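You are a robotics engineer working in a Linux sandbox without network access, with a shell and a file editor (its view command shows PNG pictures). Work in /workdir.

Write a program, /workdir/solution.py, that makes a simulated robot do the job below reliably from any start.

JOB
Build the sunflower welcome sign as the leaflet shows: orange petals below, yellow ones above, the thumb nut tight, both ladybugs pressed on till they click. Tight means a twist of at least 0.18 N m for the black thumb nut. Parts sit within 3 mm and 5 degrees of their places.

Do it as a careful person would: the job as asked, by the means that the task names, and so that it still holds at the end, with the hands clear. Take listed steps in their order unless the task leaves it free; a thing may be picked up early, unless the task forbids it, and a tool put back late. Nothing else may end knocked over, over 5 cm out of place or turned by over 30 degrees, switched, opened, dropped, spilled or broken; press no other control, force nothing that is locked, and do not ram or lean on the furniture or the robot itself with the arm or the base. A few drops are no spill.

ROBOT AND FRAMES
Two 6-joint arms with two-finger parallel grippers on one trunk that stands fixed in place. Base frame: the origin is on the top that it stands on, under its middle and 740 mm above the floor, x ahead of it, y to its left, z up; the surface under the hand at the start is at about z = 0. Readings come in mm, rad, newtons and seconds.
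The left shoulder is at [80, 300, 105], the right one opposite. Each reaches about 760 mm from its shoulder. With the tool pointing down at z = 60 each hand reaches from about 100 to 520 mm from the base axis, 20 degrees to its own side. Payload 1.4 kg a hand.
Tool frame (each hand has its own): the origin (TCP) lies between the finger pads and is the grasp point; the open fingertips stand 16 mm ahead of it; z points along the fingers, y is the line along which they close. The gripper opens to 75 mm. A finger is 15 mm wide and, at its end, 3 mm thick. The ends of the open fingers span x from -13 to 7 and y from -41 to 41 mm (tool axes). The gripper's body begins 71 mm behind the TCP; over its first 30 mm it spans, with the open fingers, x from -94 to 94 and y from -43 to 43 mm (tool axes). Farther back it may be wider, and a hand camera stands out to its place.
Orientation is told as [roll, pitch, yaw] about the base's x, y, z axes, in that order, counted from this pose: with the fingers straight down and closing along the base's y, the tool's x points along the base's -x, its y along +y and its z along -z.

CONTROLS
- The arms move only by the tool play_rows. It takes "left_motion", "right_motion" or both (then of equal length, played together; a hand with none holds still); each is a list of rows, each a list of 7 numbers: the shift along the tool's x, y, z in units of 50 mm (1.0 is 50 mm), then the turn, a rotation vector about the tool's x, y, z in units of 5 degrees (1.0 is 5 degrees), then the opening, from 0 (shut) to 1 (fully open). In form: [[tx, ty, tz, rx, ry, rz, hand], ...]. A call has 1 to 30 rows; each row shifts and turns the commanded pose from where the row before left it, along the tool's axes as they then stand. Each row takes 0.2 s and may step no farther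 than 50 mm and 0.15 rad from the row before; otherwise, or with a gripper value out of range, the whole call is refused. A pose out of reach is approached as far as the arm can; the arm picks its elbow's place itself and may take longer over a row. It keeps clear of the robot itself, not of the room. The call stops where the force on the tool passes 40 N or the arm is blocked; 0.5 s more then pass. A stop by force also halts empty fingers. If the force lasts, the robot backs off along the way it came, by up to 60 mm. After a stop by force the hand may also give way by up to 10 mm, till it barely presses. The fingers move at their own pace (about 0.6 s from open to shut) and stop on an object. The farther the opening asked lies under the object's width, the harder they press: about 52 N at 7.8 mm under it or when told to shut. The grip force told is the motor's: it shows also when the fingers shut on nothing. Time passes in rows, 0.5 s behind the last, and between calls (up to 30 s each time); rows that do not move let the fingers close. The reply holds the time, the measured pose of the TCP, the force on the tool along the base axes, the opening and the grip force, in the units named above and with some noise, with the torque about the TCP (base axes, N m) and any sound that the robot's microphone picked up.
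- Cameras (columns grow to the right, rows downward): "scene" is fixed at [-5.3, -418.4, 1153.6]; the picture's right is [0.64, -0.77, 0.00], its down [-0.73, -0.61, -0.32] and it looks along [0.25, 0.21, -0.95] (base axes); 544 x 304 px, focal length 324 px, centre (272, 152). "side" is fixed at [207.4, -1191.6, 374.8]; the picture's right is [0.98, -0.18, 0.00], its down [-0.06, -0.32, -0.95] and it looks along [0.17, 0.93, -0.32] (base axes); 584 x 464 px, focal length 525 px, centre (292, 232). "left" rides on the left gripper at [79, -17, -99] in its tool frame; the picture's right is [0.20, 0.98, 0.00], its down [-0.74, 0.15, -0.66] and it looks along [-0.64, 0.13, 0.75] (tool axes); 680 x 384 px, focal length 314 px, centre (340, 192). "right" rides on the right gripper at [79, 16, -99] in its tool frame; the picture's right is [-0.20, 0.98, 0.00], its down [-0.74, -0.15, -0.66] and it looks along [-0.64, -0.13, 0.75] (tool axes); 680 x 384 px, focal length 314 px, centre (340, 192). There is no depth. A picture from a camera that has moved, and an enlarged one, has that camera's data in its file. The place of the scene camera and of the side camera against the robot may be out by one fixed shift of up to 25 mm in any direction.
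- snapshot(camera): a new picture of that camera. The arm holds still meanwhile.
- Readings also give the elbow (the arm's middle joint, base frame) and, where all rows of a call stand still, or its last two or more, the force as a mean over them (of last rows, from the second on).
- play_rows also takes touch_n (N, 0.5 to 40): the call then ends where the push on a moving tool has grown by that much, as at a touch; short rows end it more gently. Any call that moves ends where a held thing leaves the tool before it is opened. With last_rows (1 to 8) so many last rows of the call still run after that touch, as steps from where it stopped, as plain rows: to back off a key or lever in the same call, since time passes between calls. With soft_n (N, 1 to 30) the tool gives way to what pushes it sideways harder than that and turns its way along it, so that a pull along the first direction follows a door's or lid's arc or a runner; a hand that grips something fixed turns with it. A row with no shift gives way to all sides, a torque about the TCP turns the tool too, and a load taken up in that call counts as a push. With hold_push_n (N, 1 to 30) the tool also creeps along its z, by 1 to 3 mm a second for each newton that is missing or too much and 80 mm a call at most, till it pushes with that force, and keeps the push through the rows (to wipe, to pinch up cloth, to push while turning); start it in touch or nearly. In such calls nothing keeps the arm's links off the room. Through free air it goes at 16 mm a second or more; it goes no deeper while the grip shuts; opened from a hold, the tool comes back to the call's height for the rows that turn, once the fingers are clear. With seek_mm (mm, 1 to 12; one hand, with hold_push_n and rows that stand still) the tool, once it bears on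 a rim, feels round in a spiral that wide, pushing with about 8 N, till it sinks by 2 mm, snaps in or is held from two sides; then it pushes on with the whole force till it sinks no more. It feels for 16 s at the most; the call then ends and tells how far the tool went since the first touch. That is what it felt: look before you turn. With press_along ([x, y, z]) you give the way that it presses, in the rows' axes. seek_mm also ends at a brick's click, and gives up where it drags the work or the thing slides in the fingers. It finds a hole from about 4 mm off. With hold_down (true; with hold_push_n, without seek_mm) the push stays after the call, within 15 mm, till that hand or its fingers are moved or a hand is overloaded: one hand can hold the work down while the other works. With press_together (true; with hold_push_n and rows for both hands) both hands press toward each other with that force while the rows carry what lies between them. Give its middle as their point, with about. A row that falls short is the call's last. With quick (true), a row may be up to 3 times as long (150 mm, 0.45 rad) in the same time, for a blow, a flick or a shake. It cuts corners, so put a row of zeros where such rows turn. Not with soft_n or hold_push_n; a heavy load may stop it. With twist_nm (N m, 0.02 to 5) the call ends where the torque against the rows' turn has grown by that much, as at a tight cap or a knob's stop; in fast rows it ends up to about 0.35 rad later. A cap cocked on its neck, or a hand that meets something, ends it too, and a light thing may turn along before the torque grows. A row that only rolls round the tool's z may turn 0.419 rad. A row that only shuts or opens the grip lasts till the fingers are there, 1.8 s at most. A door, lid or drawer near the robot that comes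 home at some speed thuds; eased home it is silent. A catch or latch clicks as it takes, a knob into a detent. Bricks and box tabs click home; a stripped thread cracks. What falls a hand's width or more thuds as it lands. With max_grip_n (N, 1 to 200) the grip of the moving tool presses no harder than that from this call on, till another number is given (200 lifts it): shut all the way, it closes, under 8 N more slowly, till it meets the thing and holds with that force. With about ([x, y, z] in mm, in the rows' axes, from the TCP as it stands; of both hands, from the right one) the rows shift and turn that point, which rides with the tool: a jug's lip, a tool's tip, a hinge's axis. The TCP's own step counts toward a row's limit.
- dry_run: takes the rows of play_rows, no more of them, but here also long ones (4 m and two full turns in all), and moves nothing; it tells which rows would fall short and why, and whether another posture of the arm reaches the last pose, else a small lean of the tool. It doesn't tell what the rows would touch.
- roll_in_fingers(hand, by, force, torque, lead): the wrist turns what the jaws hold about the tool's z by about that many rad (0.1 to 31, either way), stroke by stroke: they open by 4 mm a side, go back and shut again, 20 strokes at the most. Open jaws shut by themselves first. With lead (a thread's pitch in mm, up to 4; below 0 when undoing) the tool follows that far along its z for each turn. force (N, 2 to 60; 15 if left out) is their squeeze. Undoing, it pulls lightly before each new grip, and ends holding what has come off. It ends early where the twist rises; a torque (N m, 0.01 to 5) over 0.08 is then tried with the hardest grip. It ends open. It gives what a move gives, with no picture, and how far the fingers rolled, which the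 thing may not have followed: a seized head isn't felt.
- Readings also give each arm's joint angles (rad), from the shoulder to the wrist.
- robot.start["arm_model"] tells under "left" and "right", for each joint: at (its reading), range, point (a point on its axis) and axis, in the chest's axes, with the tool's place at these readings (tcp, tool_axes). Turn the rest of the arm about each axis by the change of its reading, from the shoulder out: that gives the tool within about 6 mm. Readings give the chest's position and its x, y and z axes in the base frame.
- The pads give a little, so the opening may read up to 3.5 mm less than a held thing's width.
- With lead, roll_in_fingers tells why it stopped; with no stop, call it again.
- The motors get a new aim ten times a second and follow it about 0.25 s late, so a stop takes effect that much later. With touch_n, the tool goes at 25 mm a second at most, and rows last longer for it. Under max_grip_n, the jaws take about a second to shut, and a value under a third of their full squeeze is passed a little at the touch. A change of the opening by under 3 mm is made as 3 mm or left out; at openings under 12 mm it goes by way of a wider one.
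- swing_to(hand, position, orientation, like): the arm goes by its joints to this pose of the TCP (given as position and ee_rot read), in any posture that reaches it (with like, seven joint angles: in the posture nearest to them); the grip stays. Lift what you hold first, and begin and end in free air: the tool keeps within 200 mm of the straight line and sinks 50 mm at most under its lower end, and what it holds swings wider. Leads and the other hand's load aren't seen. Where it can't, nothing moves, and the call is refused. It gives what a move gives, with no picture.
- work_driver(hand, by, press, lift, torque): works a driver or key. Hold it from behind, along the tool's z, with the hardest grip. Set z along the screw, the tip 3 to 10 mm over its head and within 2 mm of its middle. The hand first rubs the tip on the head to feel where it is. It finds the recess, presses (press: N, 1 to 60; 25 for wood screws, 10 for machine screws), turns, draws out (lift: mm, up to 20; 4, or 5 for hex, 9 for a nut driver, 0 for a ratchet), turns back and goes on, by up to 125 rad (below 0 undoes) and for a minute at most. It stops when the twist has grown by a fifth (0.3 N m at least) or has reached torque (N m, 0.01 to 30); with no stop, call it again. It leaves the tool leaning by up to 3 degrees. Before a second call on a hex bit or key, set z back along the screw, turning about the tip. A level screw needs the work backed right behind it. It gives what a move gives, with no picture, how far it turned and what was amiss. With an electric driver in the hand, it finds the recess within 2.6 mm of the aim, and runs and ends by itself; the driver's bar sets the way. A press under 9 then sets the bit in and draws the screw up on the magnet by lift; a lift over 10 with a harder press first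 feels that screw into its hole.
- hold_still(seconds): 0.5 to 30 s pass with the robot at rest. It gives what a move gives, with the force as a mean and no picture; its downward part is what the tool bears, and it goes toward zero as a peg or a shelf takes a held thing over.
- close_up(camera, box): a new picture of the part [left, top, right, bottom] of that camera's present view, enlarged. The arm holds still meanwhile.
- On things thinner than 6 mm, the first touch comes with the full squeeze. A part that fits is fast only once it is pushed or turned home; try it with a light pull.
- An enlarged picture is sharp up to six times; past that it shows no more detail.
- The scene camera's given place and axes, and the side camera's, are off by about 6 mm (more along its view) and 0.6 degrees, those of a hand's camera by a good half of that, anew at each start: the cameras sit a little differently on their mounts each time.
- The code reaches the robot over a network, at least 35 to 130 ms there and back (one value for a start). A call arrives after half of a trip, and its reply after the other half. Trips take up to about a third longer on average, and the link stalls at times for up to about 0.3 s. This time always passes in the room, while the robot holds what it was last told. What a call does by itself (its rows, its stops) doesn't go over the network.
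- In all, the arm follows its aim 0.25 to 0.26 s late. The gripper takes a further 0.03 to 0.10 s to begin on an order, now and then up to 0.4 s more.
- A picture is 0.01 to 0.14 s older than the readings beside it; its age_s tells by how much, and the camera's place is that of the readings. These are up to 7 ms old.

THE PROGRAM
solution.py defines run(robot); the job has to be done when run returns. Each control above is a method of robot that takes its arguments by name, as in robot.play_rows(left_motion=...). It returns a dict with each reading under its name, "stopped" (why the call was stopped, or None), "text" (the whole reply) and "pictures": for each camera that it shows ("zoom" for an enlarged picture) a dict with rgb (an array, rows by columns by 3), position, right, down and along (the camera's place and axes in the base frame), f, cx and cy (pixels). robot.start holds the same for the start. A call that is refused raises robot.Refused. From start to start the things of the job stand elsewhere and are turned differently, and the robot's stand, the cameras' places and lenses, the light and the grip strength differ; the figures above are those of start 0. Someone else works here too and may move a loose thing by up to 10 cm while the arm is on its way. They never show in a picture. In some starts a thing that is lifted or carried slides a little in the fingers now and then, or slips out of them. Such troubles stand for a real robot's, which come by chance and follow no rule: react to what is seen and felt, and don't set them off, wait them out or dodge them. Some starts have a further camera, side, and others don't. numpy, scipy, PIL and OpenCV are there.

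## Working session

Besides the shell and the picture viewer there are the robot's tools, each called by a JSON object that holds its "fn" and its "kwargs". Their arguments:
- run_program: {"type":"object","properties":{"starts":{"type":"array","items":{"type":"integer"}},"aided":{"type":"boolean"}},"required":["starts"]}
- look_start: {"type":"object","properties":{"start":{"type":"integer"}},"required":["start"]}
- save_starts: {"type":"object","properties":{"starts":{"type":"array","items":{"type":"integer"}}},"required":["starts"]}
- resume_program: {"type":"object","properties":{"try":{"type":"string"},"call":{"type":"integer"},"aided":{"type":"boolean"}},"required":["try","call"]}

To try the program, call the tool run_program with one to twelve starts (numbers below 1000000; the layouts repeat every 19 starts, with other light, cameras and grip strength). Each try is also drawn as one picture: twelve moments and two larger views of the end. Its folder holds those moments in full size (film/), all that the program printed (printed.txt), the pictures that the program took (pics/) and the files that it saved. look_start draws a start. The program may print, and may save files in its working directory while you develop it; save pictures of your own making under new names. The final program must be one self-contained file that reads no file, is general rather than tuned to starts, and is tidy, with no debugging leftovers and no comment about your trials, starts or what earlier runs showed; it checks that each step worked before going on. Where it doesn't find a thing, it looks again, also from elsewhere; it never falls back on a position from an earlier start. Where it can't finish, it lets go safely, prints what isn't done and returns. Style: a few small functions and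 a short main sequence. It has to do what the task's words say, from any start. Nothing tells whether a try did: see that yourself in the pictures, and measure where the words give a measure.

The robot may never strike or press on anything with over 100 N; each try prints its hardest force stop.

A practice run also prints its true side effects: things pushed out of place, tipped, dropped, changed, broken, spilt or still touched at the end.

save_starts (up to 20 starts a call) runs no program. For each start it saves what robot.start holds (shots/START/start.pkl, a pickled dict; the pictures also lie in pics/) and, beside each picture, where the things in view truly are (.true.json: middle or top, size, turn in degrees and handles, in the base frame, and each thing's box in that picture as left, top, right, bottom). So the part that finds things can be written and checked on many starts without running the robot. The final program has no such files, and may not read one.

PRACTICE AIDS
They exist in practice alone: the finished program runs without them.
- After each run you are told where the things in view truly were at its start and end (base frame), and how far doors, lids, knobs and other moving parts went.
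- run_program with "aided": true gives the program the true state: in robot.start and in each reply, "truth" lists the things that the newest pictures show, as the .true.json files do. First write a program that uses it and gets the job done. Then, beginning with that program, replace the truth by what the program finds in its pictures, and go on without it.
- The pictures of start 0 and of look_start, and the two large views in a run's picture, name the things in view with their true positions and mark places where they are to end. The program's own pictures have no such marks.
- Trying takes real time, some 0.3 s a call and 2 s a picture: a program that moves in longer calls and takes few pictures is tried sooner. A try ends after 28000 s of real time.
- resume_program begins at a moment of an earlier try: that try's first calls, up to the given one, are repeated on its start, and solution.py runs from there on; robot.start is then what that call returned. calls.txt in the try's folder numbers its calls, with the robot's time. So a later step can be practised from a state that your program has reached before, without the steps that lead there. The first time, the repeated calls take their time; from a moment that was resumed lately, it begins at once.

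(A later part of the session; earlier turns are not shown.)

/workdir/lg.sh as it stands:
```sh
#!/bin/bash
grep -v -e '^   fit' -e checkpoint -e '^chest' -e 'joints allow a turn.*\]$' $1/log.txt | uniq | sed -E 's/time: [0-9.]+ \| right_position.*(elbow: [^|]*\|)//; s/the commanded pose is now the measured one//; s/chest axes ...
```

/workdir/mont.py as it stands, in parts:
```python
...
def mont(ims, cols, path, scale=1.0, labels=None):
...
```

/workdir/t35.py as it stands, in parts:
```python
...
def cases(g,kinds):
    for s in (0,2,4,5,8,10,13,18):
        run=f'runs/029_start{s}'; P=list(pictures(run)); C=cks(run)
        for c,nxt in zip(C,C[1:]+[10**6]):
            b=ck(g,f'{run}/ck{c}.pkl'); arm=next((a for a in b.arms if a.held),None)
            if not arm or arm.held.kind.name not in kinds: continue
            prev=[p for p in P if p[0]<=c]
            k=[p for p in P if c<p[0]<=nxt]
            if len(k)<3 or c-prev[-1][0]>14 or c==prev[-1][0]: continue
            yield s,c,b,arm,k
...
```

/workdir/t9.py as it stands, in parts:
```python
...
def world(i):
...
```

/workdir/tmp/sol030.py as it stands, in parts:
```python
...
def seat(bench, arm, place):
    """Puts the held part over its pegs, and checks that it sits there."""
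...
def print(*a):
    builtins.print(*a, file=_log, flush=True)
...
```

View /workdir/tmp/m.png

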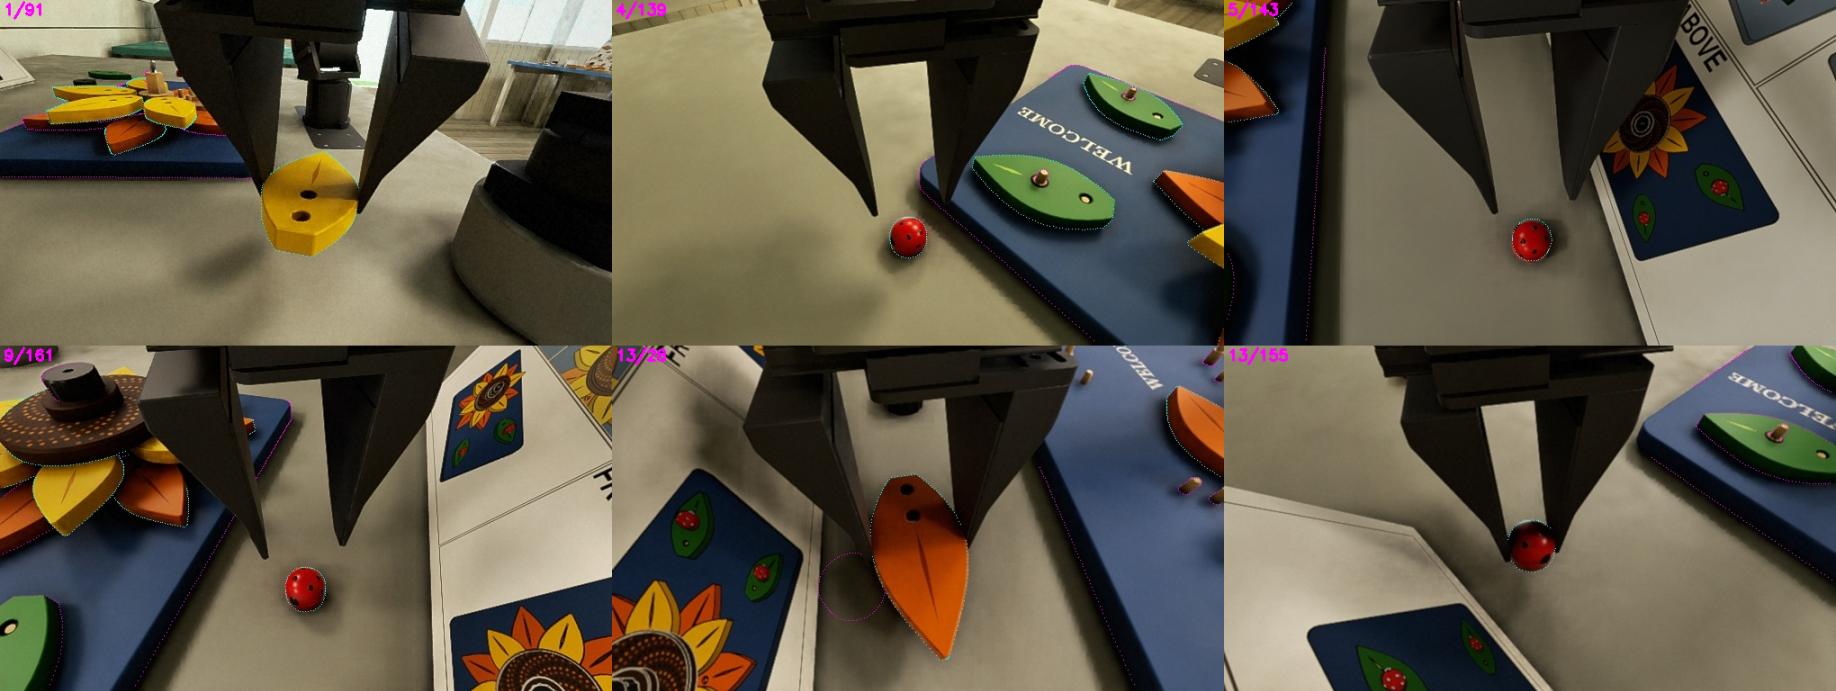

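```bash
cd /workdir; bash lg.sh runs/030_start7 260 | grep -v -e sink -e lined -e '^ sits' -e ' width' | sed -n '/DONE orange petal 5/,$p' | head -60
```

```text
DONE orange petal 5 483.7
orange petal right cost 4.7 [ 129. -211. -0. 0. -81.] r 112 grip [ -5. -0. 5. 19. -179.] open 56 t 483.7
 DRY right hand would fall short: row 12 (row 12: the arm would meet the robot's body; short by 4.0 mm and 0.0 rad; no clear posture reaches the last pose from here; it does with the tool turned by [-0.262
Trying again: the robot is in its own way
orange petal right cost 4.8 [ 129. -211. -0. 0. -81.] r 112 grip [ -5. -0. 4. 10. 180.] open 56 t 492.3
 DRY right hand would fall short: row 12 (row 12: the arm would meet the robot's body; short by 12.0 mm and 0.0 rad; no clear posture reaches the last pose from here; it does with the tool turned by [-0.20
Trying again: the robot is in its own way
TUG orange petal left cost 1.4 [ 129. -211. -0. 0. -81.] t 499.5
 DRY left hand would fall short: row 12 (row 12: the arm would meet the robot's body; short by 17.0 mm and 0.0 rad; no clear posture reaches the last pose from here; it does with the tool turned by [-0.262
Trying again: the robot is in its own way
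orange petal right cost 5.4 [ 129. -211. -0. 0. -81.] r 112 grip [ -4. 0. 7. 16. -171.] open 56 t 525.4
 DRY right hand would fall short: row 12 (row 12: the arm would meet the robot's body; short by 22.0 mm and 0.0 rad; no clear posture reaches the last pose from here; it does with the tool turned by [-0.22
Trying again: the robot is in its own way
orange petal right cost 5.3 [ 129. -211. -0. 0. -81.] r 112 grip [ -1. 0. 5. 26. -177.] open 56 t 533.1
 DRY right hand would fall short: row 12 (row 12: the arm would meet the robot's body; short by 6.0 mm and 0.0 rad; no clear posture reaches the last pose from here; it does with the tool turned by [-0.262
Trying again: the robot is in its own way
TUG orange petal left cost 2.1 [ 129. -211. -0. 0. -81.] t 540.1
 DRY left hand would fall short: row 12 (row 12: the arm would meet the robot's body; short by 5.0 mm and 0.0 rad; another posture of the arm reaches the last pose)
Trying again: the robot is in its own way
orange petal right cost 6.1 [ 129. -211. -0. 0. -81.] r 112 grip [ -5. -0. 7. 7. 179.] open 56 t 561.3
 DRY right hand would fall short: row 12 (row 12: the arm would meet the robot's body; short by 37.0 mm and 0.0 rad; no clear posture reaches the last pose from here; it does with the tool turned by [-0.41
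Trying again: the robot is in its own way
orange petal right cost 5.8 [ 129. -211. -0. 0. -81.] r 112 grip [-12. -0. 7. 3. 178.] open 56 t 568.6
 DRY right hand would fall short: row 12 (row 12: the arm would meet the robot's body; short by 14.0 mm and 0.0 rad; no clear posture reaches the last pose from here; it does with the tool turned by [-0.26
Trying again: the robot is in its own way
TUG orange petal left cost 1.8 [ 129. -211. -0. 0. -81.] t 574.6
 DRY left hand would fall short: row 12 (row 12: the arm would meet the robot's body; short by 16.0 mm and 0.0 rad; another posture of the arm reaches the last pose)
Trying again: the robot is in its own way
orange petal left cost 6.7 [ 129. -211. -0. 0. -81.] r 515 grip [-13. -0. 9. 46. -3.] open 56 t 595.4
 DRY left hand would fall short: row 12 (row 12: the arm would meet the robot's body; short by 26.0 mm and 0.0 rad; no clear posture reaches the last pose from here)
Trying again: the robot is in its own way
orange petal right cost 6.8 [ 129. -211. -0. 0. -81.] r 112 grip [ 1. -0. 5. 8. -172.] open 56 t 603.5
 DRY right hand would fall short: row 12 (row 12: the arm would meet the robot's body; short by 23.0 mm and 0.0 rad; no clear posture reaches the last pose from here; it does with the tool turned by [-0.08
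Trying again: the robot is in its own way
TUG orange petal left cost 2.5 [ 129. -211. -0. 0. -81.] t 610.9
 UNSETTLED [ 0.9 -1.5 3.08]
TUG orange petal left cost 1.8 [ 127. -187. 0. 0. -81.] t 684.5
orange petal left cost 15.2 [ 128. -172. -0. 0. -80.] r 477 grip [-3. 0. 4. 32. 0.] open 56 t 746.2
 STOP 768.6 None tool [ 126. -166. 8. 31. -80.] q [1.43 0.46 1.69 0.4 1.56 0.03] F [-0.9, 3.4, 0.5] out of reach, approached as far as the arm can: row 7 (row 7: the arm would meet the robot's body; short by 3.0 mm and 0.017 rad) | right_position: [184.0, -540
Trying again: the arm fell short
orange petal right cost 24.4 [ 128. -172. 0. 0. -80.] r 144 grip [ -3. -0. 4. 23. 180.] open 56 t 771.8
 ferry [ 183. -601. 0. 0. 18.] grip [ -3. 0. 5. 23. -180.] 0.76 t 815.4
orange petal right cost 8.1 [ 183. -601. 0. 0. 18.] r 324 grip [-4. 0. 3. 11. 0.] open 56 t 848.1
 ferry [256. 28. 0. 0. 149.] grip [-5. -0. 3. 11. -1.] 0.98 t 883.1
orange petal right cost 8.0 [256. 28. 0. 0. 149.] r 381 grip [ -8. 0. 5. 39. 180.] open 56 t 912.8
 ferry [ 135. -604. 0. 0. 108.] grip [ -9. -0. 6. 39. 180.] 0.97 t 948.5
orange petal right cost 8.0 [ 135. -604. 0. 0. 108.] r 312 grip [ -4. -0. 3. 9. 180.] open 56 t 979.6
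 ferry [267. 24. 0. 0. 170.] grip [ -6. 0. 5. 8. 180.] 0.86 t 1009.5
orange petal right cost 7.6 [267. 24. 0. 0. 170.] r 384 grip [-7. 0. 4. 23. 0.] open 56 t 1039.8
 ferry [250. 49. 0. 0. -55.] grip [-6. 0. 5. 22. 0.] 0.89 t 1074.8
CLEAR True
```

```bash
cd /workdir; bash lg.sh runs/030_start8 170 | grep -v -e sink -e lined -e '^ sits' -e ' width' -e '^ down' | head -48
```

```text
 BEARINGS [1, 1, 6, 6, 2, 2, 1] [ 301. -328. -0. 0. -88.] [array([ 3., -12.]), array([ 5., -14.])] 81.5
orange petal right cost 0.8 [260. -75. 0. 0. -38.] r 300 grip [ -5. 0. 2. 0. 180.] open 56 t 81.5
 seat [ 302. -341. 16. 0. -88.] grip [ -5. 0. 2. 0. 180.] 0.85 t 121.7
DONE orange petal 1 149.4
orange petal right cost 1.1 [395. -88. 0. 0. -27.] r 396 grip [-5. 0. 2. 0. 0.] open 56 t 149.4
 seat [ 299. -201. 16. 0. 92.] grip [-4. -0. 1. 0. 0.] 0.94 t 185.4
DONE orange petal 2 215.3
orange petal left cost 3.6 [376. 261. -0. 0. -75.] r 318 grip [-5. 0. 2. 0. 0.] open 56 t 215.3
 ferry [160. -53. 0. 0. 21.] grip [-5. -0. 3. 0. -0.] 0.91 t 255.1
orange petal right cost 0.9 [160. -53. 0. 0. 21.] r 266 grip [-5. 0. 2. 0. 0.] open 56 t 281.5
 seat [ 362. -304. 16. 0. -28.] grip [-5. -0. 1. 1. 0.] 0.97 t 318.9
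DONE orange petal 3 347.1
orange petal left cost 4.0 [490. 175. -0. 0. -42.] r 448 grip [-4. 0. 3. 11. 0.] open 56 t 347.1
 ferry [112. -79. 0. 0. 13.] grip [-4. 0. 4. 11. -0.] 0.94 t 383.8
orange petal right cost 0.8 [112. -79. 0. 0. 13.] r 227 grip [-5. 0. 2. 0. 0.] open 56 t 415.4
Trying again: the orange petal is not where it was
orange petal left cost 5.4 [192. 230. 0. 0. -50.] r 149 grip [-6. 0. 3. 16. 0.] open 56 t 434.5
 ferry [ 119. -100. 0. 0. 28.] grip [-7. 0. 4. 16. -1.] 0.88 t 473.1
orange petal right cost 0.8 [ 119. -100. 0. 0. 28.] r 208 grip [-5. 0. 2. 0. 0.] open 56 t 501.8
Trying again: the orange petal is not where it was
 SEARCH orange petal 519.3
 SEARCH orange petal 550.0
orange petal right cost 1.5 [ 126. -101. -0. 0. 25.] r 209 grip [-5. 0. 2. 0. 0.] open 56 t 589.8
Trying again: the orange petal is not where it was
 SEARCH orange petal 606.0
orange petal right cost 2.1 [ 127. -100. -0. 0. 25.] r 210 grip [-5. 0. 2. 0. 0.] open 56 t 626.7
Trying again: the orange petal is not where it was
 SEARCH orange petal 641.9
orange petal left cost 6.3 [118. -80. -0. 0. 165.] r 384 grip [ -4. -0. 3. 9. 180.] open 56 t 650.2
Trying again: the orange petal is not where it was
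 SEARCH orange petal 672.2
orange petal right cost 2.9 [ 126. -101. -0. 0. 25.] r 209 grip [-4. 0. 3. 11. 0.] open 56 t 681.5
Trying again: the orange petal is not where it was
 SEARCH orange petal 698.9
 HUNT76 orange petal [118. -78. -0. 0. 168.] -> [ 125. -106. 18. 33. -24.] 0.54 644 825.9
 HUNT80 orange petal [118. -78. -0. 0. 168.] -> [ 123. -104. 20. 24. 28.] 0.96 1422 858.3
orange petal right cost 8.5 [ 123. -104. 20. 24. 28.] r 205 grip [-4. 0. 3. 11. 0.] open 56 t 858.3
 seat [ 360. -233. 16. 0. 32.] grip [-4. -0. 4. 12. 1.] 0.86 t 893.2
DONE orange petal 4 925.0
orange petal right cost 3.2 [105. -72. 0. 0. 20.] r 232 grip [13. 0. 2. 2. 8.] open 56 t 925.0
Trying again: the orange petal is not where it was
 SEARCH orange petal 950.8
orange petal right cost 3.5 [106. -80. -0. 0. 16.] r 224 grip [-5. 0. 2. 0. 0.] open 56 t 958.3
Trying again: the orange petal is not where it was
 SEARCH orange petal 978.2
orange petal left cost 4.9 [106. -80. -0. 0. 16.] r 383 grip [-5. 0. 2. 0. 0.] open 56 t 986.4
Trying again: the orange petal is not where it was
 SEARCH orange petal 1006.3
```

```bash
cd /workdir; cat > t39.py <<'E'
import sys; from ds import *
g=world('tmp/sol030.py')
for s in sys.argv[1:]:
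    run=f'runs/030_start{s}'; last=None; ev=[]
    for c in cks(run):
        b=ck(g,f'{run}/ck{c}.pkl')
        cnt=[sum(t.kind is k for t in b.loose+b.placed+b.strays+[a.held for a in b.arms if a.held]) for k in g['PARTS']]
        if last and sum(last[0]) and cnt!=last[0]:
            now=b.loose+b.placed+b.strays+[a.held for a in b.arms if a.held]
            gone=[(t.kind.name[:2],*g['xyt'](t.T)[:2].astype(int).tolist()) for t in last[1] if cnt[g['PARTS'].index(t.kind)]<last[0][g['PARTS'].index(t.kind)] and all(g['apart'](t.T,o.T)[0]>22 for o in now if o.kind is t.kind)]
            new=[(t.kind.name[:2],*g['xyt'](t.T)[:2].astype(int).tolist()) for t in b.loose if cnt[g['PARTS'].index(t.kind)]>last[0][g['PARTS'].index(t.kind)] and all(g['apart'](t.T,o.T)[0]>22 for o in last[1] if o.kind is t.kind)]
            ev.append(f"{c}:"+''.join(map(str,cnt))+(f' -{gone}' if gone else '')+(f' +{new}' if new else ''))
        elif not last or not sum(last[0]): ev.append(''.join(map(str,cnt)))
        last=cnt,list(b.loose)
    print(s,' | '.join(ev[:16]).replace("'",""))
E
OMP_NUM_THREADS=1 python t39.py 8 0 1 2 3 4 5 6 7 9 10 13
```

```text
8 0000000 | 1166221 | 110:1156221 -[(or, 103, -93)] | 187:1146221 -[(or, 112, -79)] | 216:1136221 -[(or, 119, -100)] | 249:1156231 +[(or, 106, -80), (or, 127, -100), (la, 120, -561)] | 260:1146231 -[(or, 106, -80)] | 266:1136231 -[(or, 126, -101)] | 288:1146221 -[(la, 118, -561)] +[(or, 127, -100)] | 293:1136221 -[(or, 127, -100)] | 304:1146221 +[(or, 118, -80)] | 311:1136221 -[(or, 118, -80)] | 322:1146221 +[(or, 126, -101)] | 328:1136221 -[(or, 126, -101)] | 417:1156221 +[(or, 102, -89)] | 440:1166221 +[(or, 101, -96)]
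0 0000000 | 1166221 | 631:1166211 -[(la, 301, -437)] | 657:1166221 +[(la, 302, -437)] | 963:1166222 +[(th, 388, -868)]
1 0000000 | 1166221 | 301:1166211 -[(la, 202, -694)]
2 0000000 | 1167221 | 109:1177221 +[(or, 493, -165)] | 169:1167221 -[(or, 493, -165)] | 211:1157221 -[(or, 602, 16)] | 270:1167221 +[(or, 661, 25)] | 344:1167211 -[(la, 562, -588)] | 362:1167221 +[(la, 561, -592)] | 479:1166221
3 0000000 | 1166221 | 587:1166211 -[(la, 380, -570)] | 614:1166221 +[(la, 380, -567)] | 639:1166211 -[(la, 609, -352)] | 902:1166201 -[(la, 380, -567)] | 924:1166211 +[(la, 609, -353)]
4 0000000 | 1176221 | 86:1166221 -[(or, 279, -600)] | 112:1166211 -[(la, 463, -455)] | 243:1166221 +[(la, 460, -455)] | 376:1176221 +[(or, 235, -606)] | 482:1176211 -[(la, 461, -456)] | 773:1166211 -[(or, 234, -596)] | 800:1166221 +[(la, 459, -455)]
5 0000000 | 1166221 | 199:1165221 -[(ye, 128, 203)] | 302:1166221 +[(ye, 217, 221)]
6 0000000 | 1166221 | 150:1166211 -[(la, 484, -225)] | 223:1166221 +[(la, 483, -224)] | 383:1167221 +[(ye, 482, 163)] | 434:1167211 -[(la, 481, -226)] | 491:1166211 -[(ye, 482, 163)] | 721:1166221 +[(la, 479, -226)]
7 0000000 | 1176221 | 119:1186221 +[(or, 529, -177)] | 131:1176221 -[(or, 261, 301), (or, 261, 301)] | 141:1177221 +[(ye, 184, 472)] | 178:1167221 -[(or, 529, -177), (or, 511, -192)] | 203:1168221 +[(ye, 423, 380)] | 325:1168211 -[(la, 234, -745)]
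9 0000000 | 1066221 | 130:1066211 -[(la, 516, -233)] | 253:1166221 +[(st, 410, -515), (la, 516, -232)] | 458:1167221 +[(ye, 147, 11)] | 477:1166221 -[(ye, 147, 11)]
10 0000000 | 1166221
13 0000000 | 1166221 | 153:1166211 -[(la, 475, -603)] | 179:1166201 -[(la, 526, -397)] | 291:1166211 +[(la, 529, -393)] | 309:1166201 -[(la, 529, -393)] | 545:1166211 +[(la, 529, -388)] | 556:1166201 -[(la, 529, -388)] | 580:1166211 +[(la, 528, -388)] | 732:1166221 +[(la, 482, -593)] | 758:1166121 -[(le, 457, -753)] | 784:1166221 +[(le, 515, -753)] | 815:1166211 -[(la, 481, -594)] | 829:1166311 +[(le, 476, -726), (le, 454, -710)] | 835:1166211 -[(le, 454, -710)]
```

```bash
cd /workdir; grep -n -B6 'checkpoint 110' runs/030_start8/log.txt | cut -c1-200; sed -n '/^yellow petal 6\|DONE seed disc/,$p' runs/030_start3/log.txt | grep -v checkpoint | cut -c1-190 | head -48
```

```text
40-    lined [ 0.9 -0.1 12.9  1.1 -0.1  0.3] 0.92 [-1.  6. -1.  2. -2. -3.]
41-      sink [-0.8  1.2  0.1  0.1  0.1 -0.1] [0.2, 0.5, 0.7] 210.0
42-    down True [-0.8  1.2  0.1  0.1  0.1 -0.1] [0.2, 0.5, 0.7]
43-   fit24 [ 0.2 -0.3 -0.1 -0.  -0.1  0.1] [-0.1  0.  -0.   0.  -0.   0. ] bo0.93/897 or0.98/401 or0.34/203
44-    sits 0.8 [-0.   0.6  0.   0.1  0.2  0.1] 0.98 400
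45-DONE orange petal 2 215.3
46:== checkpoint 110
DONE seed disc 1 1537.3
thumb nut right cost 2.5 [ 348. -625.   -0.    0.    0.] r 434 grip [-0. -1.  4.  9. 60.] open 43 t 1537.3
   fit109 [ 0.1  0.  -0.9  0.   0.   0. ] [-0. -0.  0.  0. -0. -0.] bo1.00/50 la0.48/124 th0.77/205
    width 30.0 grip [-0. -1.  5.  9. 60.]
   fit110 [ 0.1 -0.1 -0.1  0.   0.   0. ] [-0.1  0.   0.  -0.  -0.  -0. ] bo1.00/38 th0.66/204 la0.57/139
  seat [331. -67.  72.   0.  89.] grip [-1. -1.  5.  9. 60.] 0.66 t 1575.4
   fit111 [-0.3  0.3 -0.   0.   0.   0. ] [-0.1  0.3  0.  -0.  -0.  -0. ] bo0.87/735 or0.97/68 or0.92/51 or0.98/118 or0.98/158 or0.97/87 ye1.00/247 ye1.00/53 ye0.95/82 ye1.00/178 ye1.00/37 y
   fit112 [-0.6 -0.2  0.1  0.   0.  -0.1] [ 0.2  0.2  0.  -0.   0.  -0.1] bo0.87/731 or0.97/68 or0.92/55 or0.96/123 or0.93/167 or1.00/82 ye0.99/260 ye0.96/52 ye0.90/71 ye0.99/187 ye1.00/35 y
   fit113 [-0.1  0.1  0.1 -0.  -0.   0. ] [-0.   0.1  0.  -0.  -0.   0. ] bo0.87/730 or0.97/68 or0.92/54 or0.96/123 or0.97/164 or0.97/79 ye0.99/261 ye0.96/52 ye0.94/73 ye0.99/183 ye1.00/43 y
   fit114 [ 0.4  0.3  0.4  0.  -0.   0.1] [-0.2 -0.1  0.   0.  -0.   0.1] bo0.88/732 or1.00/70 or0.92/55 or0.96/123 or0.94/167 or0.97/82 ye0.93/263 ye1.00/50 ye0.97/71 ye0.99/187 ye1.00/39 y
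    lined [-0.  -0.5  9.   0.2  0.   0. ] 0.69 [-0.  3.  5.  0. -3. -2.]
      sink [ 1.1 -1.   2.6 -0.5 -0.4 -0. ] [0.0, 0.5, 1.0] 1611.8
      sink [ 0.6 -0.7  2.8 -0.6 -0.5 -0. ] [-0.7, -0.3, 0.4] 1619.9
      sink [ 0.5 -0.8  2.5 -0.3 -0.1  0.2] [0.0, 0.7, 1.7] 1627.9
      sink [ 1.1 -0.4  2.6 -0.4 -0.4 -0. ] [0.2, 0.3, -0.8] 1635.6
      sink [ 1.5 -1.2  2.7 -0.6 -0.7 -0.1] [0.8, 0.7, 1.1] 1643.7
      sink [ 0.4  0.   2.5 -0.4 -0.4 -0. ] [-0.7, -0.6, 0.7] 1651.7
    down True [ 1.9 -0.9  2.5 -0.4 -0.4  0.7] [-0.7, -0.6, 0.7]
   fit115 [-0.3  0.1  0.2 -0.  -0.  -0. ] [ 0.  -0.4  0.   0.   0.   0. ] bo0.89/700 or0.97/80 or0.88/32 or1.00/113 or0.93/146 or0.97/76 ye0.97/224 ye1.00/93 ye0.98/99 ye0.96/166 ye1.00/11 y
    sits 6.1 [ 1.4 -5.5 -0.7 -0.4 -1.1 -0. ] 0.43 205
Trying again: the thumb nut may not sit right
   fit116 [ 0.   0.4 -0.5  0.   0.  -0.2] [-0.   0.2 -0.  -0.   0.  -0.1] bo0.93/710 or0.94/94 or0.93/146 or0.96/161 or0.81/70 or1.00/14 or1.00/17 ye0.94/170 ye0.95/97 ye1.00/178 ye0.59/42 y
   fit117 [ 1.7  1.2  0.2  0.   0.3 -0. ] [0.7 0.1 0.  0.  0.  0. ] bo0.88/790 or0.94/145 or0.97/26 or0.96/96 or0.97/21 or0.89/64 or0.96/119 ye0.97/94 ye0.97/143 ye1.00/175 ye0.99/134 ye0.62
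   fit118 [ 0.9 -0.7  0.1  0.2  0.  -0.1] [0.3 0.1 0.  0.  0.  0.1] bo0.88/618 or0.93/150 or1.00/22 or0.91/77 or1.00/14 or0.86/83 or0.83/44 ye1.00/89 ye0.99/162 ye1.00/157 ye0.99/193 ye0.53/
  HUNT119 thumb nut [337. -66.  72.   1.  89.] -> [ 333.  -67.   76.   42. -164.] 0.78 237 1682.6
    sits 16.3 [ -1.5  -1.1   3.4  -2.  -41.9  12.6] 0.78 205
thumb nut right cost 1.5 [ 333.  -67.   76.   42. -164.] r 358 grip [  -1.   -0.    7.   44. -176.] open 43 t 1682.6
   fit120 [-0.4 -0.8  0.2  0.2  0.1  0. ] [-0.4 -0.2  0.   0.   0.   0. ] bo0.92/683 or0.94/155 or0.90/63 or0.91/44 or0.99/118 ye1.00/106 ye1.00/66 ye1.00/134 ye1.00/171 ye1.00/117 se0.98/42
    width 30.8 grip [  -3.   -0.    7.   44. -176.]
   fit121 [-0.2 -0.2 -0.1  0.   0.  -0. ] [-0.1 -0.1  0.   0.  -0.  -0. ] bo0.96/690 or0.91/170 or0.98/87 or0.93/29 or0.98/126 ye1.00/118 ye1.00/73 ye1.00/139 ye1.00/178 ye0.93/58 se0.99/366
  ferry [ 142.  -36.    0.    0. -126.] grip [  -1.   -1.    7.   44. -176.] 0.72 t 1738.1
   fit122 [-0.1  0.1 -0.1 -0.  -0.   0.1] [-0.   0.1 -0.   0.  -0.   0. ] bo0.96/324 or0.56/154 or0.14/64 or0.86/132 or1.00/10 st0.15/133 ye0.79/128 ye0.90/117 ye0.98/99 ye1.00/4 ye1.00/49 s
thumb nut right cost 2.4 [ 142.  -36.    0.    0. -126.] r 276 grip [  1.  -0.   4.   9. 150.] open 43 t 1776.2
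   fit123 [-1.   0.7 -0.2 -0.  -0.4 -0.1] [ 0.4 -0.2  0.  -0.  -0.   0.1] bo0.90/676 or0.95/117 or0.92/59 or1.00/122 ye1.00/124 ye1.00/74 th0.84/209
    width 30.6 grip [ -0.   0.   4.   8. 150.]
   fit124 [-0.9  0.8 -0.  -0.1 -0.2 -0.1] [ 0.4 -0.1  0.  -0.  -0.   0. ] bo0.96/423 or1.00/70 or0.95/50 or1.00/102 ye1.00/153 th0.85/219
  seat [331. -69.  72.   0.  -0.] grip [ -0.  -0.   4.   8. 150.] 0.85 t 1807.5
   fit125 [-0.3  1.   0.4 -0.1 -0.  -0.1] [-0.4  0.3  0.  -0.  -0.  -0. ] bo0.86/749 or0.97/81 or1.00/47 or0.98/118 or0.94/162 or0.98/90 ye0.97/249 ye0.91/51 ye0.93/90 ye1.00/181 ye1.00/29 y
   fit126 [ 0.   0.4  0.1  0.  -0.  -0. ] [-0.2  0.1  0.   0.  -0.  -0. ] bo0.87/731 or0.97/68 or1.00/50 or0.96/123 or0.98/168 or0.97/82 ye0.97/260 ye1.00/54 ye0.87/73 ye0.97/187 ye1.00/31 y
   fit127 [ 0.3  0.4  0.3 -0.  -0.1  0. ] [-0.2 -0.1  0.   0.  -0.   0. ] bo0.87/749 or0.97/79 or0.91/51 or0.97/122 or0.94/173 or1.00/89 ye0.99/262 ye0.96/48 ye1.00/78 ye0.99/191 ye1.00/31 y
    lined [-0.6 -0.9  7.3 -0.2  0.6 -0.1] 0.57 [ 1.  3.  5.  1. -3. -1.]
      sink [-0.4 -0.4 -0.3  0.1 -0.  -0.2] [0.3, -0.3, 0.0] 1837.4
    down True [-0.4 -0.4 -0.3  0.1 -0.  -0.2] [0.3, -0.3, 0.0]
   fit128 [ 0.1  0.4  0.  -0.1 -0.1 -0. ] [-0.1  0.1  0.   0.  -0.  -0. ] bo0.89/700 or0.97/82 or1.00/24 or1.00/114 or0.96/148 or0.97/76 ye0.97/226 ye1.00/78 ye0.96/103 ye0.96/167 ye1.00/11 
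    sits 2.0 [-0.9  0.4 -1.1 -0.9  1.7  0. ] 0.5 204
Trying again: the thumb nut may not sit right
   fit129 [-0.5  0.7  0.2 -0.2  0.1 -0.1] [ 0.1  0.3  0.  -0.   0.  -0.1] bo0.81/551 or1.00/68 or0.50/9 or0.93/147 or0.86/25 or0.73/94 or0.98/54 ye1.00/305 ye0.94/55 ye0.99/162 ye0.93/94 ye1
   fit130 [ 0.3 -0.  -0.4 -0.   0.2 -0. ] [ 0.2  0.1 -0.  -0.  -0.  -0. ] bo0.95/658 or0.93/175 or1.00/55 or0.84/48 or0.89/129 or0.41/58 ye0.86/66 ye1.00/217 ye0.97/167 ye1.00/198 ye0.97/62 
```

```bash
cd /workdir; python - <<'E'
import cv2,numpy as np; from mont import mont
g=lambda p:(255*(cv2.imread(p)/255.)**0.7).astype(np.uint8)
L=['8/24','3/110','3/114','3/115','3/120','3/128']
mont([g(f"runs/030_start{a.split('/')[0]}/f{int(a.split('/')[1]):03d}.jpg") for a in L],3,'tmp/m.png',0.9,L)
E
```

```text
(no output)
```

View /workdir/tmp/m.png

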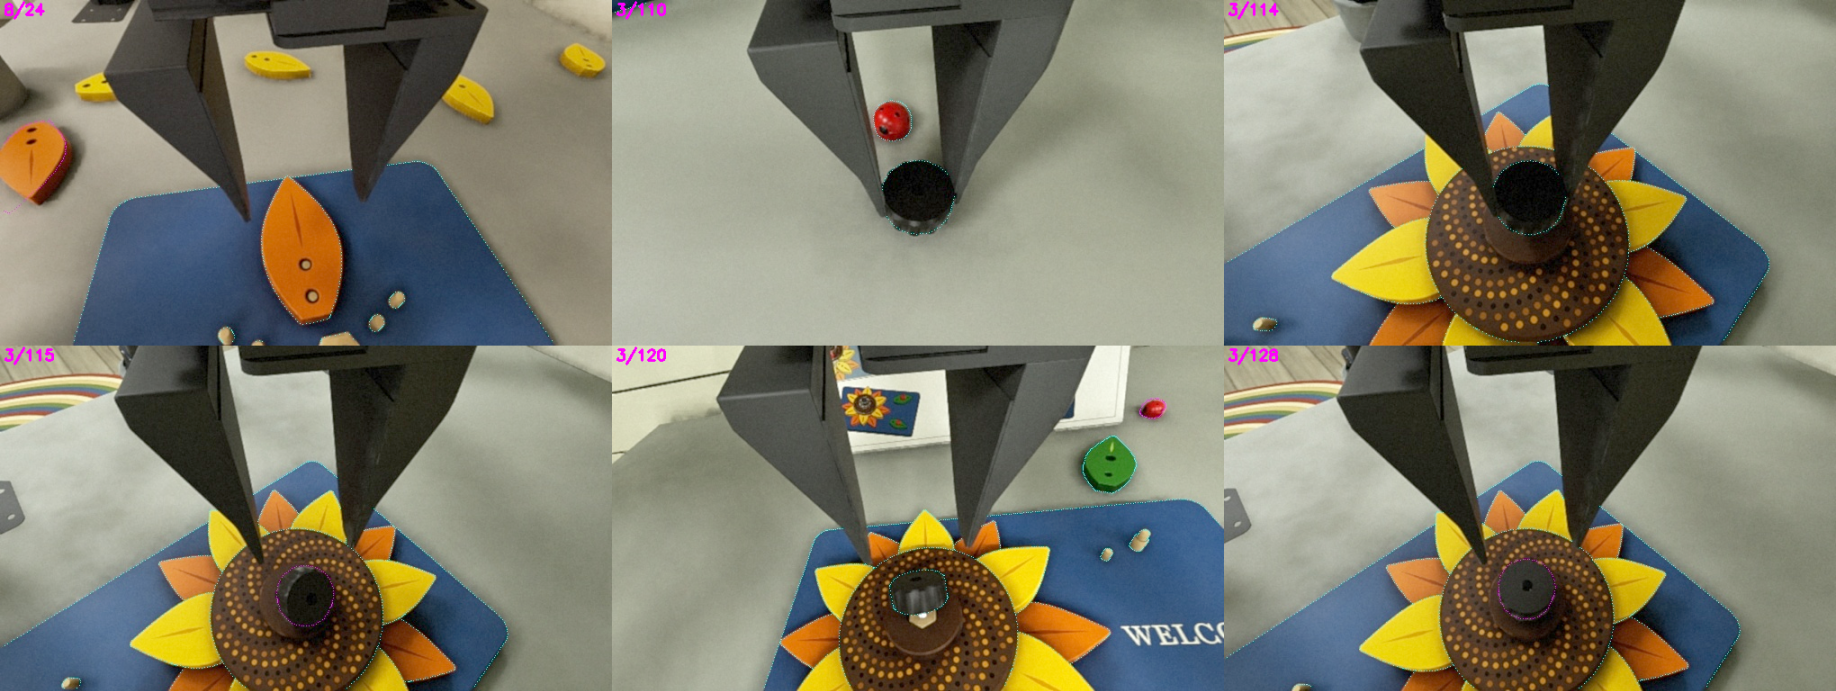

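```bash
cd /workdir; cat > st.py <<'E'
import sys,re,glob,numpy as np,collections
np.set_printoptions(precision=1,suppress=True,linewidth=200)
num=lambda s:np.array([float(x) for x in re.findall(r'-?\d+\.?\d*',s)])
R=collections.defaultdict(list)
for f in sorted(sum((glob.glob(f'runs/{r}_start*/log.txt') for r in sys.argv[1:]),[])):
    kind=None; sinks=[]
    for l in open(f):
        m=re.match(r'(\w+ ?\w*) (right|left) cost',l)
        if m: kind=m[1]
        if l.startswith('  seat'): sinks=[]; seat=num(l); t0=seat[-1]
        if l.startswith('      sink'): sinks.append(num(l))
        if l.startswith('    down'): R[kind].append((f.split('start')[1].split('/')[0],'True' in l,num(l)[:6],sinks,seat)); 
for k,v in R.items():
    n=np.array([len(x[3]) for x in v]); ok=[x for x in v if x[1]]
    stuck=np.array([s[2] for x in v for s in (x[3][:-1] if x[1] else x[3])])
    print(k,len(v),'pecks',np.bincount(n)[1:],'fail',len(v)-len(ok),'down z',np.percentile([x[2][2] for x in ok],[0,10,50,90,100]),'stuck z',np.percentile(stuck,[0,10,50,90,100]) if len(stuck) else '', 'xy',np.mean([x[2][:2] for x in ok],0),np.std([x[2][:2] for x in ok],0))
    if k in('thumb nut','ladybug'):
        for x in v: print('    ',x[0],np.array([s[2] for s in x[3]]),x[2][:2],'tilt',x[4][8],'head',x[4][9])
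E
python st.py 030; grep -h -A1 PRESS runs/030_start*/log.txt | grep -e PRESS | awk '{print $2,$3}' | sort | uniq -c
```

```text
orange petal 69 pecks [61  3  3  1  0  0  0  0  0  0  0  1] fail 0 down z [-1.  -0.2  0.2  1.1  2.2] stuck z [ 7.1  8.4  9.4  9.9 10.9] xy [ 0.1 -0. ] [0.5 0.5]
star plate 10 pecks [8 2] fail 0 down z [-0.2 -0.1  0.2  0.6  0.8] stuck z [21.9 23.5 30.1 36.6 38.2] xy [0.2 0.2] [0.4 0.3]
yellow petal 58 pecks [45 10  2  0  1] fail 0 down z [-0.9 -0.4  0.   0.6  2.4] stuck z [6.1 7.7 9.1 9.2 9.4] xy [-0.2  0.2] [0.6 0.6]
seed disc 9 pecks [8 1] fail 0 down z [0.2 0.4 0.8 1.3 1.9] stuck z [22.6 22.6 22.6 22.6 22.6] xy [-0.4  0. ] [0.6 0.4]
thumb nut 10 pecks [6 1 1 0 0 2] fail 0 down z [-1.8 -1.6 -0.6  0.4  2.5] stuck z [2.5 2.6 3.4 4.7 5.5] xy [ 0.3 -0.2] [0.9 0.7]
     0 [ 5.5 -0.2] [ 0.5 -0. ] tilt 0.0 head -150.0
     10 [-0.4] [-0.5 -0.4] tilt 0.0 head 30.0
     13 [ 3.4  3.6  3.4  3.6  3.6 -1.8] [ 1.6 -0.8] tilt 11.0 head 0.0
     2 [-1.5] [ 0.7 -0.8] tilt 11.0 head -30.0
     3 [2.6 2.8 2.5 2.6 2.7 2.5] [ 1.9 -0.9] tilt 9.0 head 60.0
     3 [-0.3] [-0.4 -0.4] tilt 8.0 head 150.0
     4 [0.2] [0.4 0.6] tilt 0.0 head -180.0
     5 [-1.4] [-0.9  1.2] tilt 9.0 head 90.0
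     6 [-1.6] [0.1 0.4] tilt 0.0 head 90.0
     9 [ 4.6  4.7 -0.8] [-0.6 -0.5] tilt 0.0 head 30.0
leaf 19 pecks [6 4 4 0 3 0 1 0 0 0 0 1] fail 1 down z [-0.1  0.2  0.8  1.7  2. ] stuck z [10.  10.9 11.3 11.8 19.1] xy [-0.2  0.1] [0.6 0.7]
ladybug 8 pecks [4 3 1] fail 0 down z [-0.8 -0.7  0.4  1.2  1.3] stuck z [5.3 5.5 7.2 7.5 7.5] xy [-0.6 -0.1] [0.8 0.8]
     0 [0.8] [-0.9 -0.5] tilt 2.0 head -120.0
     10 [7.5 0.8] [-0.4  1.2] tilt 0.0 head -150.0
     10 [ 5.8 -0.2] [-1.6  1. ] tilt 16.0 head -150.0
     2 [-0.7] [ 0.2 -1.4] tilt 11.0 head -60.0
     2 [7.5 7.2 1.2] [ 1.  -0.5] tilt 0.0 head -30.0
     5 [1.3] [-1.1 -0.2] tilt 2.0 head -150.0
     6 [-0.1] [-1.3 -0.5] tilt 2.0 head -90.0
     6 [ 5.3 -0.8] [-0.3  0.1] tilt 17.0 head -91.0
      8 20 True
```

```bash
cd /workdir; for s in 6 9; do grep -B7 -A1 'passed its limit' runs/030_start$s/log.txt | grep -v -e '^   fit' -e checkpoint | cut -c1-250 | uniq; ls runs/030_start$s/s*.jpg; done; grep -h stroke runs/030_start{2,6}/log.txt | sed -E 's/ +/ /g' | cut -c1-150 | tail -14
```

```text
    down True [ 0.2  0.3  1.8  0.1 -0.3  0.1] [-0.3, 0.4, 0.4]
    sits 3.6 [-0.2  1.3 -0.   0.3 -2.4  1.2] 0.98 382
DONE leaf 1 2003.8
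leaf right cost 12.8 [ 562. -585.    0.    0. -169.] r 577 grip [ -8.   0.   5.  39. 180.] open 57.5 t 2003.8
    STOP 2035.8 stopped in row 15 (right hand): the force on the tool passed its limit at 40 N (the readings are from after the stop); the commanded pose is now the measured one tool [ 564. -583.    5.   39.   11.] q [-0.59  0.94  0.95  0.68  1.1  -0
Trying again: stopped in row 15 (right hand): the force on the tool passed its limit at 40 N (the readings are from after the stop); the commanded pose is now the measured one
--
    PRESS 20 True 2238.1
    sits 3.0 [-0.5  1.1  2.3  1.4  0.3 -0.1] 1.0 140
DONE ladybug 1 2243.3
ladybug right cost 11.8 [ 557. -501.   -0.    0.   -0.] r 536 grip [  1.  -1.   4.  23. -30.] open 34 t 2243.3
    STOP 2277.7 stopped in row 7 (right hand): the force on the tool passed its limit at 40 N (the readings are from after the stop); the commanded pose is now the measured one tool [ 552. -506.    6.   23.  -30.] q [-0.37  0.9   0.95  0.84  1.62  0.
Trying again: stopped in row 7 (right hand): the force on the tool passed its limit at 40 N (the readings are from after the stop); the commanded pose is now the measured one
runs/030_start6/s2035.jpg
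runs/030_start6/s2277.jpg
    down True [ 0.3  0.3  0.1  0.   0.  -0.2] [-1.1, -1.0, 0.1]
    sits 1.2 [-0.1  0.4  0.4  0.9  0.2  0. ] 0.87 377
DONE yellow petal 4 1306.0
yellow petal left cost 4.7 [489.  73.  -0.   0. 107.] r 485 grip [ -5.   0.   3.  11. 180.] open 56 t 1306.0
    STOP 1343.1 stopped in row 7 (left hand): the force on the tool passed its limit at 40 N (the readings are from after the stop); the commanded pose is now the measured one tool [491.  69.   2.  11. -73.] q [ 0.52  0.93  0.85  1.12  1.41 -0.73] F 
Trying again: stopped in row 7 (left hand): the force on the tool passed its limit at 40 N (the readings are from after the stop); the commanded pose is now the measured one
runs/030_start9/s1343.jpg
 stroke True 31 {'twist_nm': 0.25} J6 -0.16 -0.15 T [-0.04, -0.04, 0.08] nut [ 0.4 0.1 65.9] 0.73 [ 336. -323. 0. 0. -90.] 2131.4
 stroke False 31 {'twist_nm': 0.12} J6 -1.67 1.56 T [0.14, -0.11, 0.06] nut [-0. 0. 72.3] 0.64 [ 273. -212. -0. 0. -91.] 1568.5
 stroke False 31 {'twist_nm': 0.12} J6 -1.67 1.56 T [0.11, -0.01, 0.06] nut [ 0. -0. 71.7] 0.57 [ 273. -212. -0. 0. -91.] 1599.8
 stroke False 31 {'twist_nm': 0.12} J6 -1.67 1.55 T [0.08, -0.21, 0.03] nut [ 0.1 -0.1 71. ] 0.58 [ 273. -212. -0. 0. -91.] 1631.2
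 stroke False 31 {'twist_nm': 0.12} J6 -1.67 1.56 T [0.07, -0.01, 0.07] nut [ 0.2 -0.1 70.7] 0.58 [ 273. -212. -0. 0. -91.] 1663.0
 stroke False 31 {'twist_nm': 0.12} J6 -1.67 1.55 T [0.09, -0.17, 0.06] nut [ 0.2 0. 70. ] 0.57 [ 273. -212. -0. 0. -91.] 1695.8
 stroke False 31 {'twist_nm': 0.12} J6 -1.67 1.55 T [0.11, -0.16, 0.05] nut [ 0.2 0. 69.4] 0.61 [ 273. -212. -0. 0. -91.] 1727.3
 stroke False 31 {'twist_nm': 0.12} J6 -1.67 1.56 T [0.1, -0.12, 0.06] nut [ 0.2 0.1 68.7] 0.54 [ 273. -212. -0. 0. -91.] 1760.9
 stroke False 31 {'twist_nm': 0.12} J6 -1.67 1.56 T [-0.07, 0.1, 0.05] nut [ 0.2 0.1 68.3] 0.6 [ 273. -212. -0. 0. -91.] 1793.9
 stroke False 31 {'twist_nm': 0.12} J6 -1.67 1.57 T [0.02, 0.09, 0.03] nut [ 0.4 0. 67.8] 0.51 [ 273. -212. -0. 0. -91.] 1825.0
 stroke False 31 {'twist_nm': 0.12} J6 -1.67 1.56 T [0.05, -0.12, 0.05] nut [ 0.4 0.1 67.3] 0.55 [ 273. -212. -0. 0. -91.] 1856.4
 stroke True 31 {'twist_nm': 0.12} J6 -1.67 0.07 T [-0.09, 0.04, 0.02] nut [ 0.4 0.1 66.8] 0.55 [ 273. -213. -0. 0. -91.] 1887.9
 stroke False 31 {'twist_nm': 0.25} J6 -0.23 0.13 T [-0.06, -0.08, 0.24] nut [ 0.4 -0. 66.2] 0.72 [ 272. -212. -0. 0. -91.] 1911.4
 stroke True 31 {'twist_nm': 0.25} J6 -0.23 -0.1 T [0.18, 0.33, -0.06] nut [ 0.5 0. 66.2] 0.74 [ 272. -212. -0. 0. -91.] 1933.2
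```

```bash
cd /workdir; for s in 0 2 3 4 5 6 9 10 13; do echo "$s: $(grep -c stroke runs/030_start$s/log.txt) $(grep -h stroke runs/030_start$s/log.txt | tail -4 | sed -E "s/ +/ /g; s/ stroke //; s/31 \{'twist_nm': //; s/\} J6//; s/T \[[^,]*,[^,]*, /T/; s/\] nut \[ ?[^ ]+ [^ ]+ / z/; s/\].*//" | tr '\n' '|')"; done; for s in 6 9; do grep 'STOP.*passed its limit' runs/030_start$s/log.txt | sed 's/.*measured one//' | cut -c1-150;  grep -B4 'STOP.*passed its limit' runs/030_start$s/log.txt | grep -e fit -e UNSET | cut -c1-200; done; python - <<'E'
import cv2,numpy as np; from mont import mont
mont([cv2.imread(f) for f in ('runs/030_start6/s2035.jpg','runs/030_start6/s2277.jpg','runs/030_start9/s1343.jpg')],1,'tmp/m.png',0.9)
E
```

```text
0: 12 False 0.12 -1.57 1.53 T0.08 z67.5|False 0.12 -1.57 1.53 T0.05 z67.1|True 0.12 -1.56 0.16 T-0.01 z66.2|True 0.25 -0.19 0.13 T-0.01 z65.9|
2: 14 True 0.12 -1.61 0.04 T-0.01 z66.6|False 0.25 -0.16 0.21 T0.22 z66.1|False 0.25 -0.16 0.2 T0.29 z65.9|True 0.25 -0.16 -0.15 T0.08 z65.9|
3: 13 False 0.12 -1.7 1.62 T0.02 z67. |True 0.12 -1.7 0.01 T0.0 z66.3|False 0.25 -0.23 0.15 T0.22 z66.1|True 0.25 -0.23 0.14 T0.1 z65.9|
4: 13 False 0.12 -1.62 1.61 T0.02 z67.1|True 0.12 -1.62 -0.07 T-0.05 z66.7|False 0.25 -0.19 0.16 T0.29 z65.9|True 0.25 -0.19 -0.03 T0.02 z66. |
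5: 12 False 0.12 -1.66 1.56 T0.07 z67.8|False 0.12 -1.66 1.57 T0.07 z67.3|True 0.12 -1.66 -0.13 T-0.02 z66.7|True 0.25 -0.23 0.1 T0.02 z66.1|
6: 13 False 0.12 -1.67 1.56 T0.05 z67.3|True 0.12 -1.67 0.07 T0.02 z66.8|False 0.25 -0.23 0.13 T0.24 z66.2|True 0.25 -0.23 -0.1 T-0.06 z66.2|
9: 14 True 0.12 -1.63 0.19 T-0.01 z66.4|False 0.25 -0.17 0.19 T0.24 z65.9|False 0.25 -0.17 0.18 T0.34 z65.8|True 0.25 -0.17 -0.17 T0.03 z65.8|
10: 13 False 0.12 -1.7 1.54 T0.06 z67.6|True 0.12 -1.7 -0.02 T-0.03 z67. |False 0.25 -0.26 0.11 T0.26 z66.1|True 0.25 -0.25 0.09 T-0.01 z65.9|
13: 13 False 0.12 -1.61 1.63 T0.1 z66.9|True 0.12 -1.61 0.16 T0.02 z66.4|False 0.25 -0.17 0.18 T0.3 z66. |True 0.25 -0.17 -0.15 T0.0 z66. |
 tool [ 564. -583.    5.   39.   11.] q [-0.59  0.94  0.95  0.68  1.1  -0.72] F [-0.9, 0.3, 0.7] e
 tool [ 552. -506.    6.   23.  -30.] q [-0.37  0.9   0.95  0.84  1.62  0.09] F [-2.2, 0.1, 0.0] e
   fit137 [ 1.8  0.1  2.5 -0.1  0.3  0.1] [ 0.1  0.1  0.   0.   0.  -0. ] le0.96/279 la0.56/152
   fit153 [-0.2  0.  -0.6  0.  -0.  -0. ] [-0. -0.  0.  0.  0.  0.] la0.72/138
 tool [491.  69.   2.  11. -73.] q [ 0.52  0.93  0.85  1.12  1.41 -0.73] F [-1.9, 1.0, 1.2] e
   fit105 [-0.2 -2.   0.6  0.1  0.2  0.2] [-0.1  0.6  0.  -0.  -0.  -0.1] bo0.79/342 or1.00/6 or0.00/3 or0.55/102 or0.62/50 st0.40/155 ye0.49/29 ye0.83/23 ye0.65/65 ye0.90/362
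```

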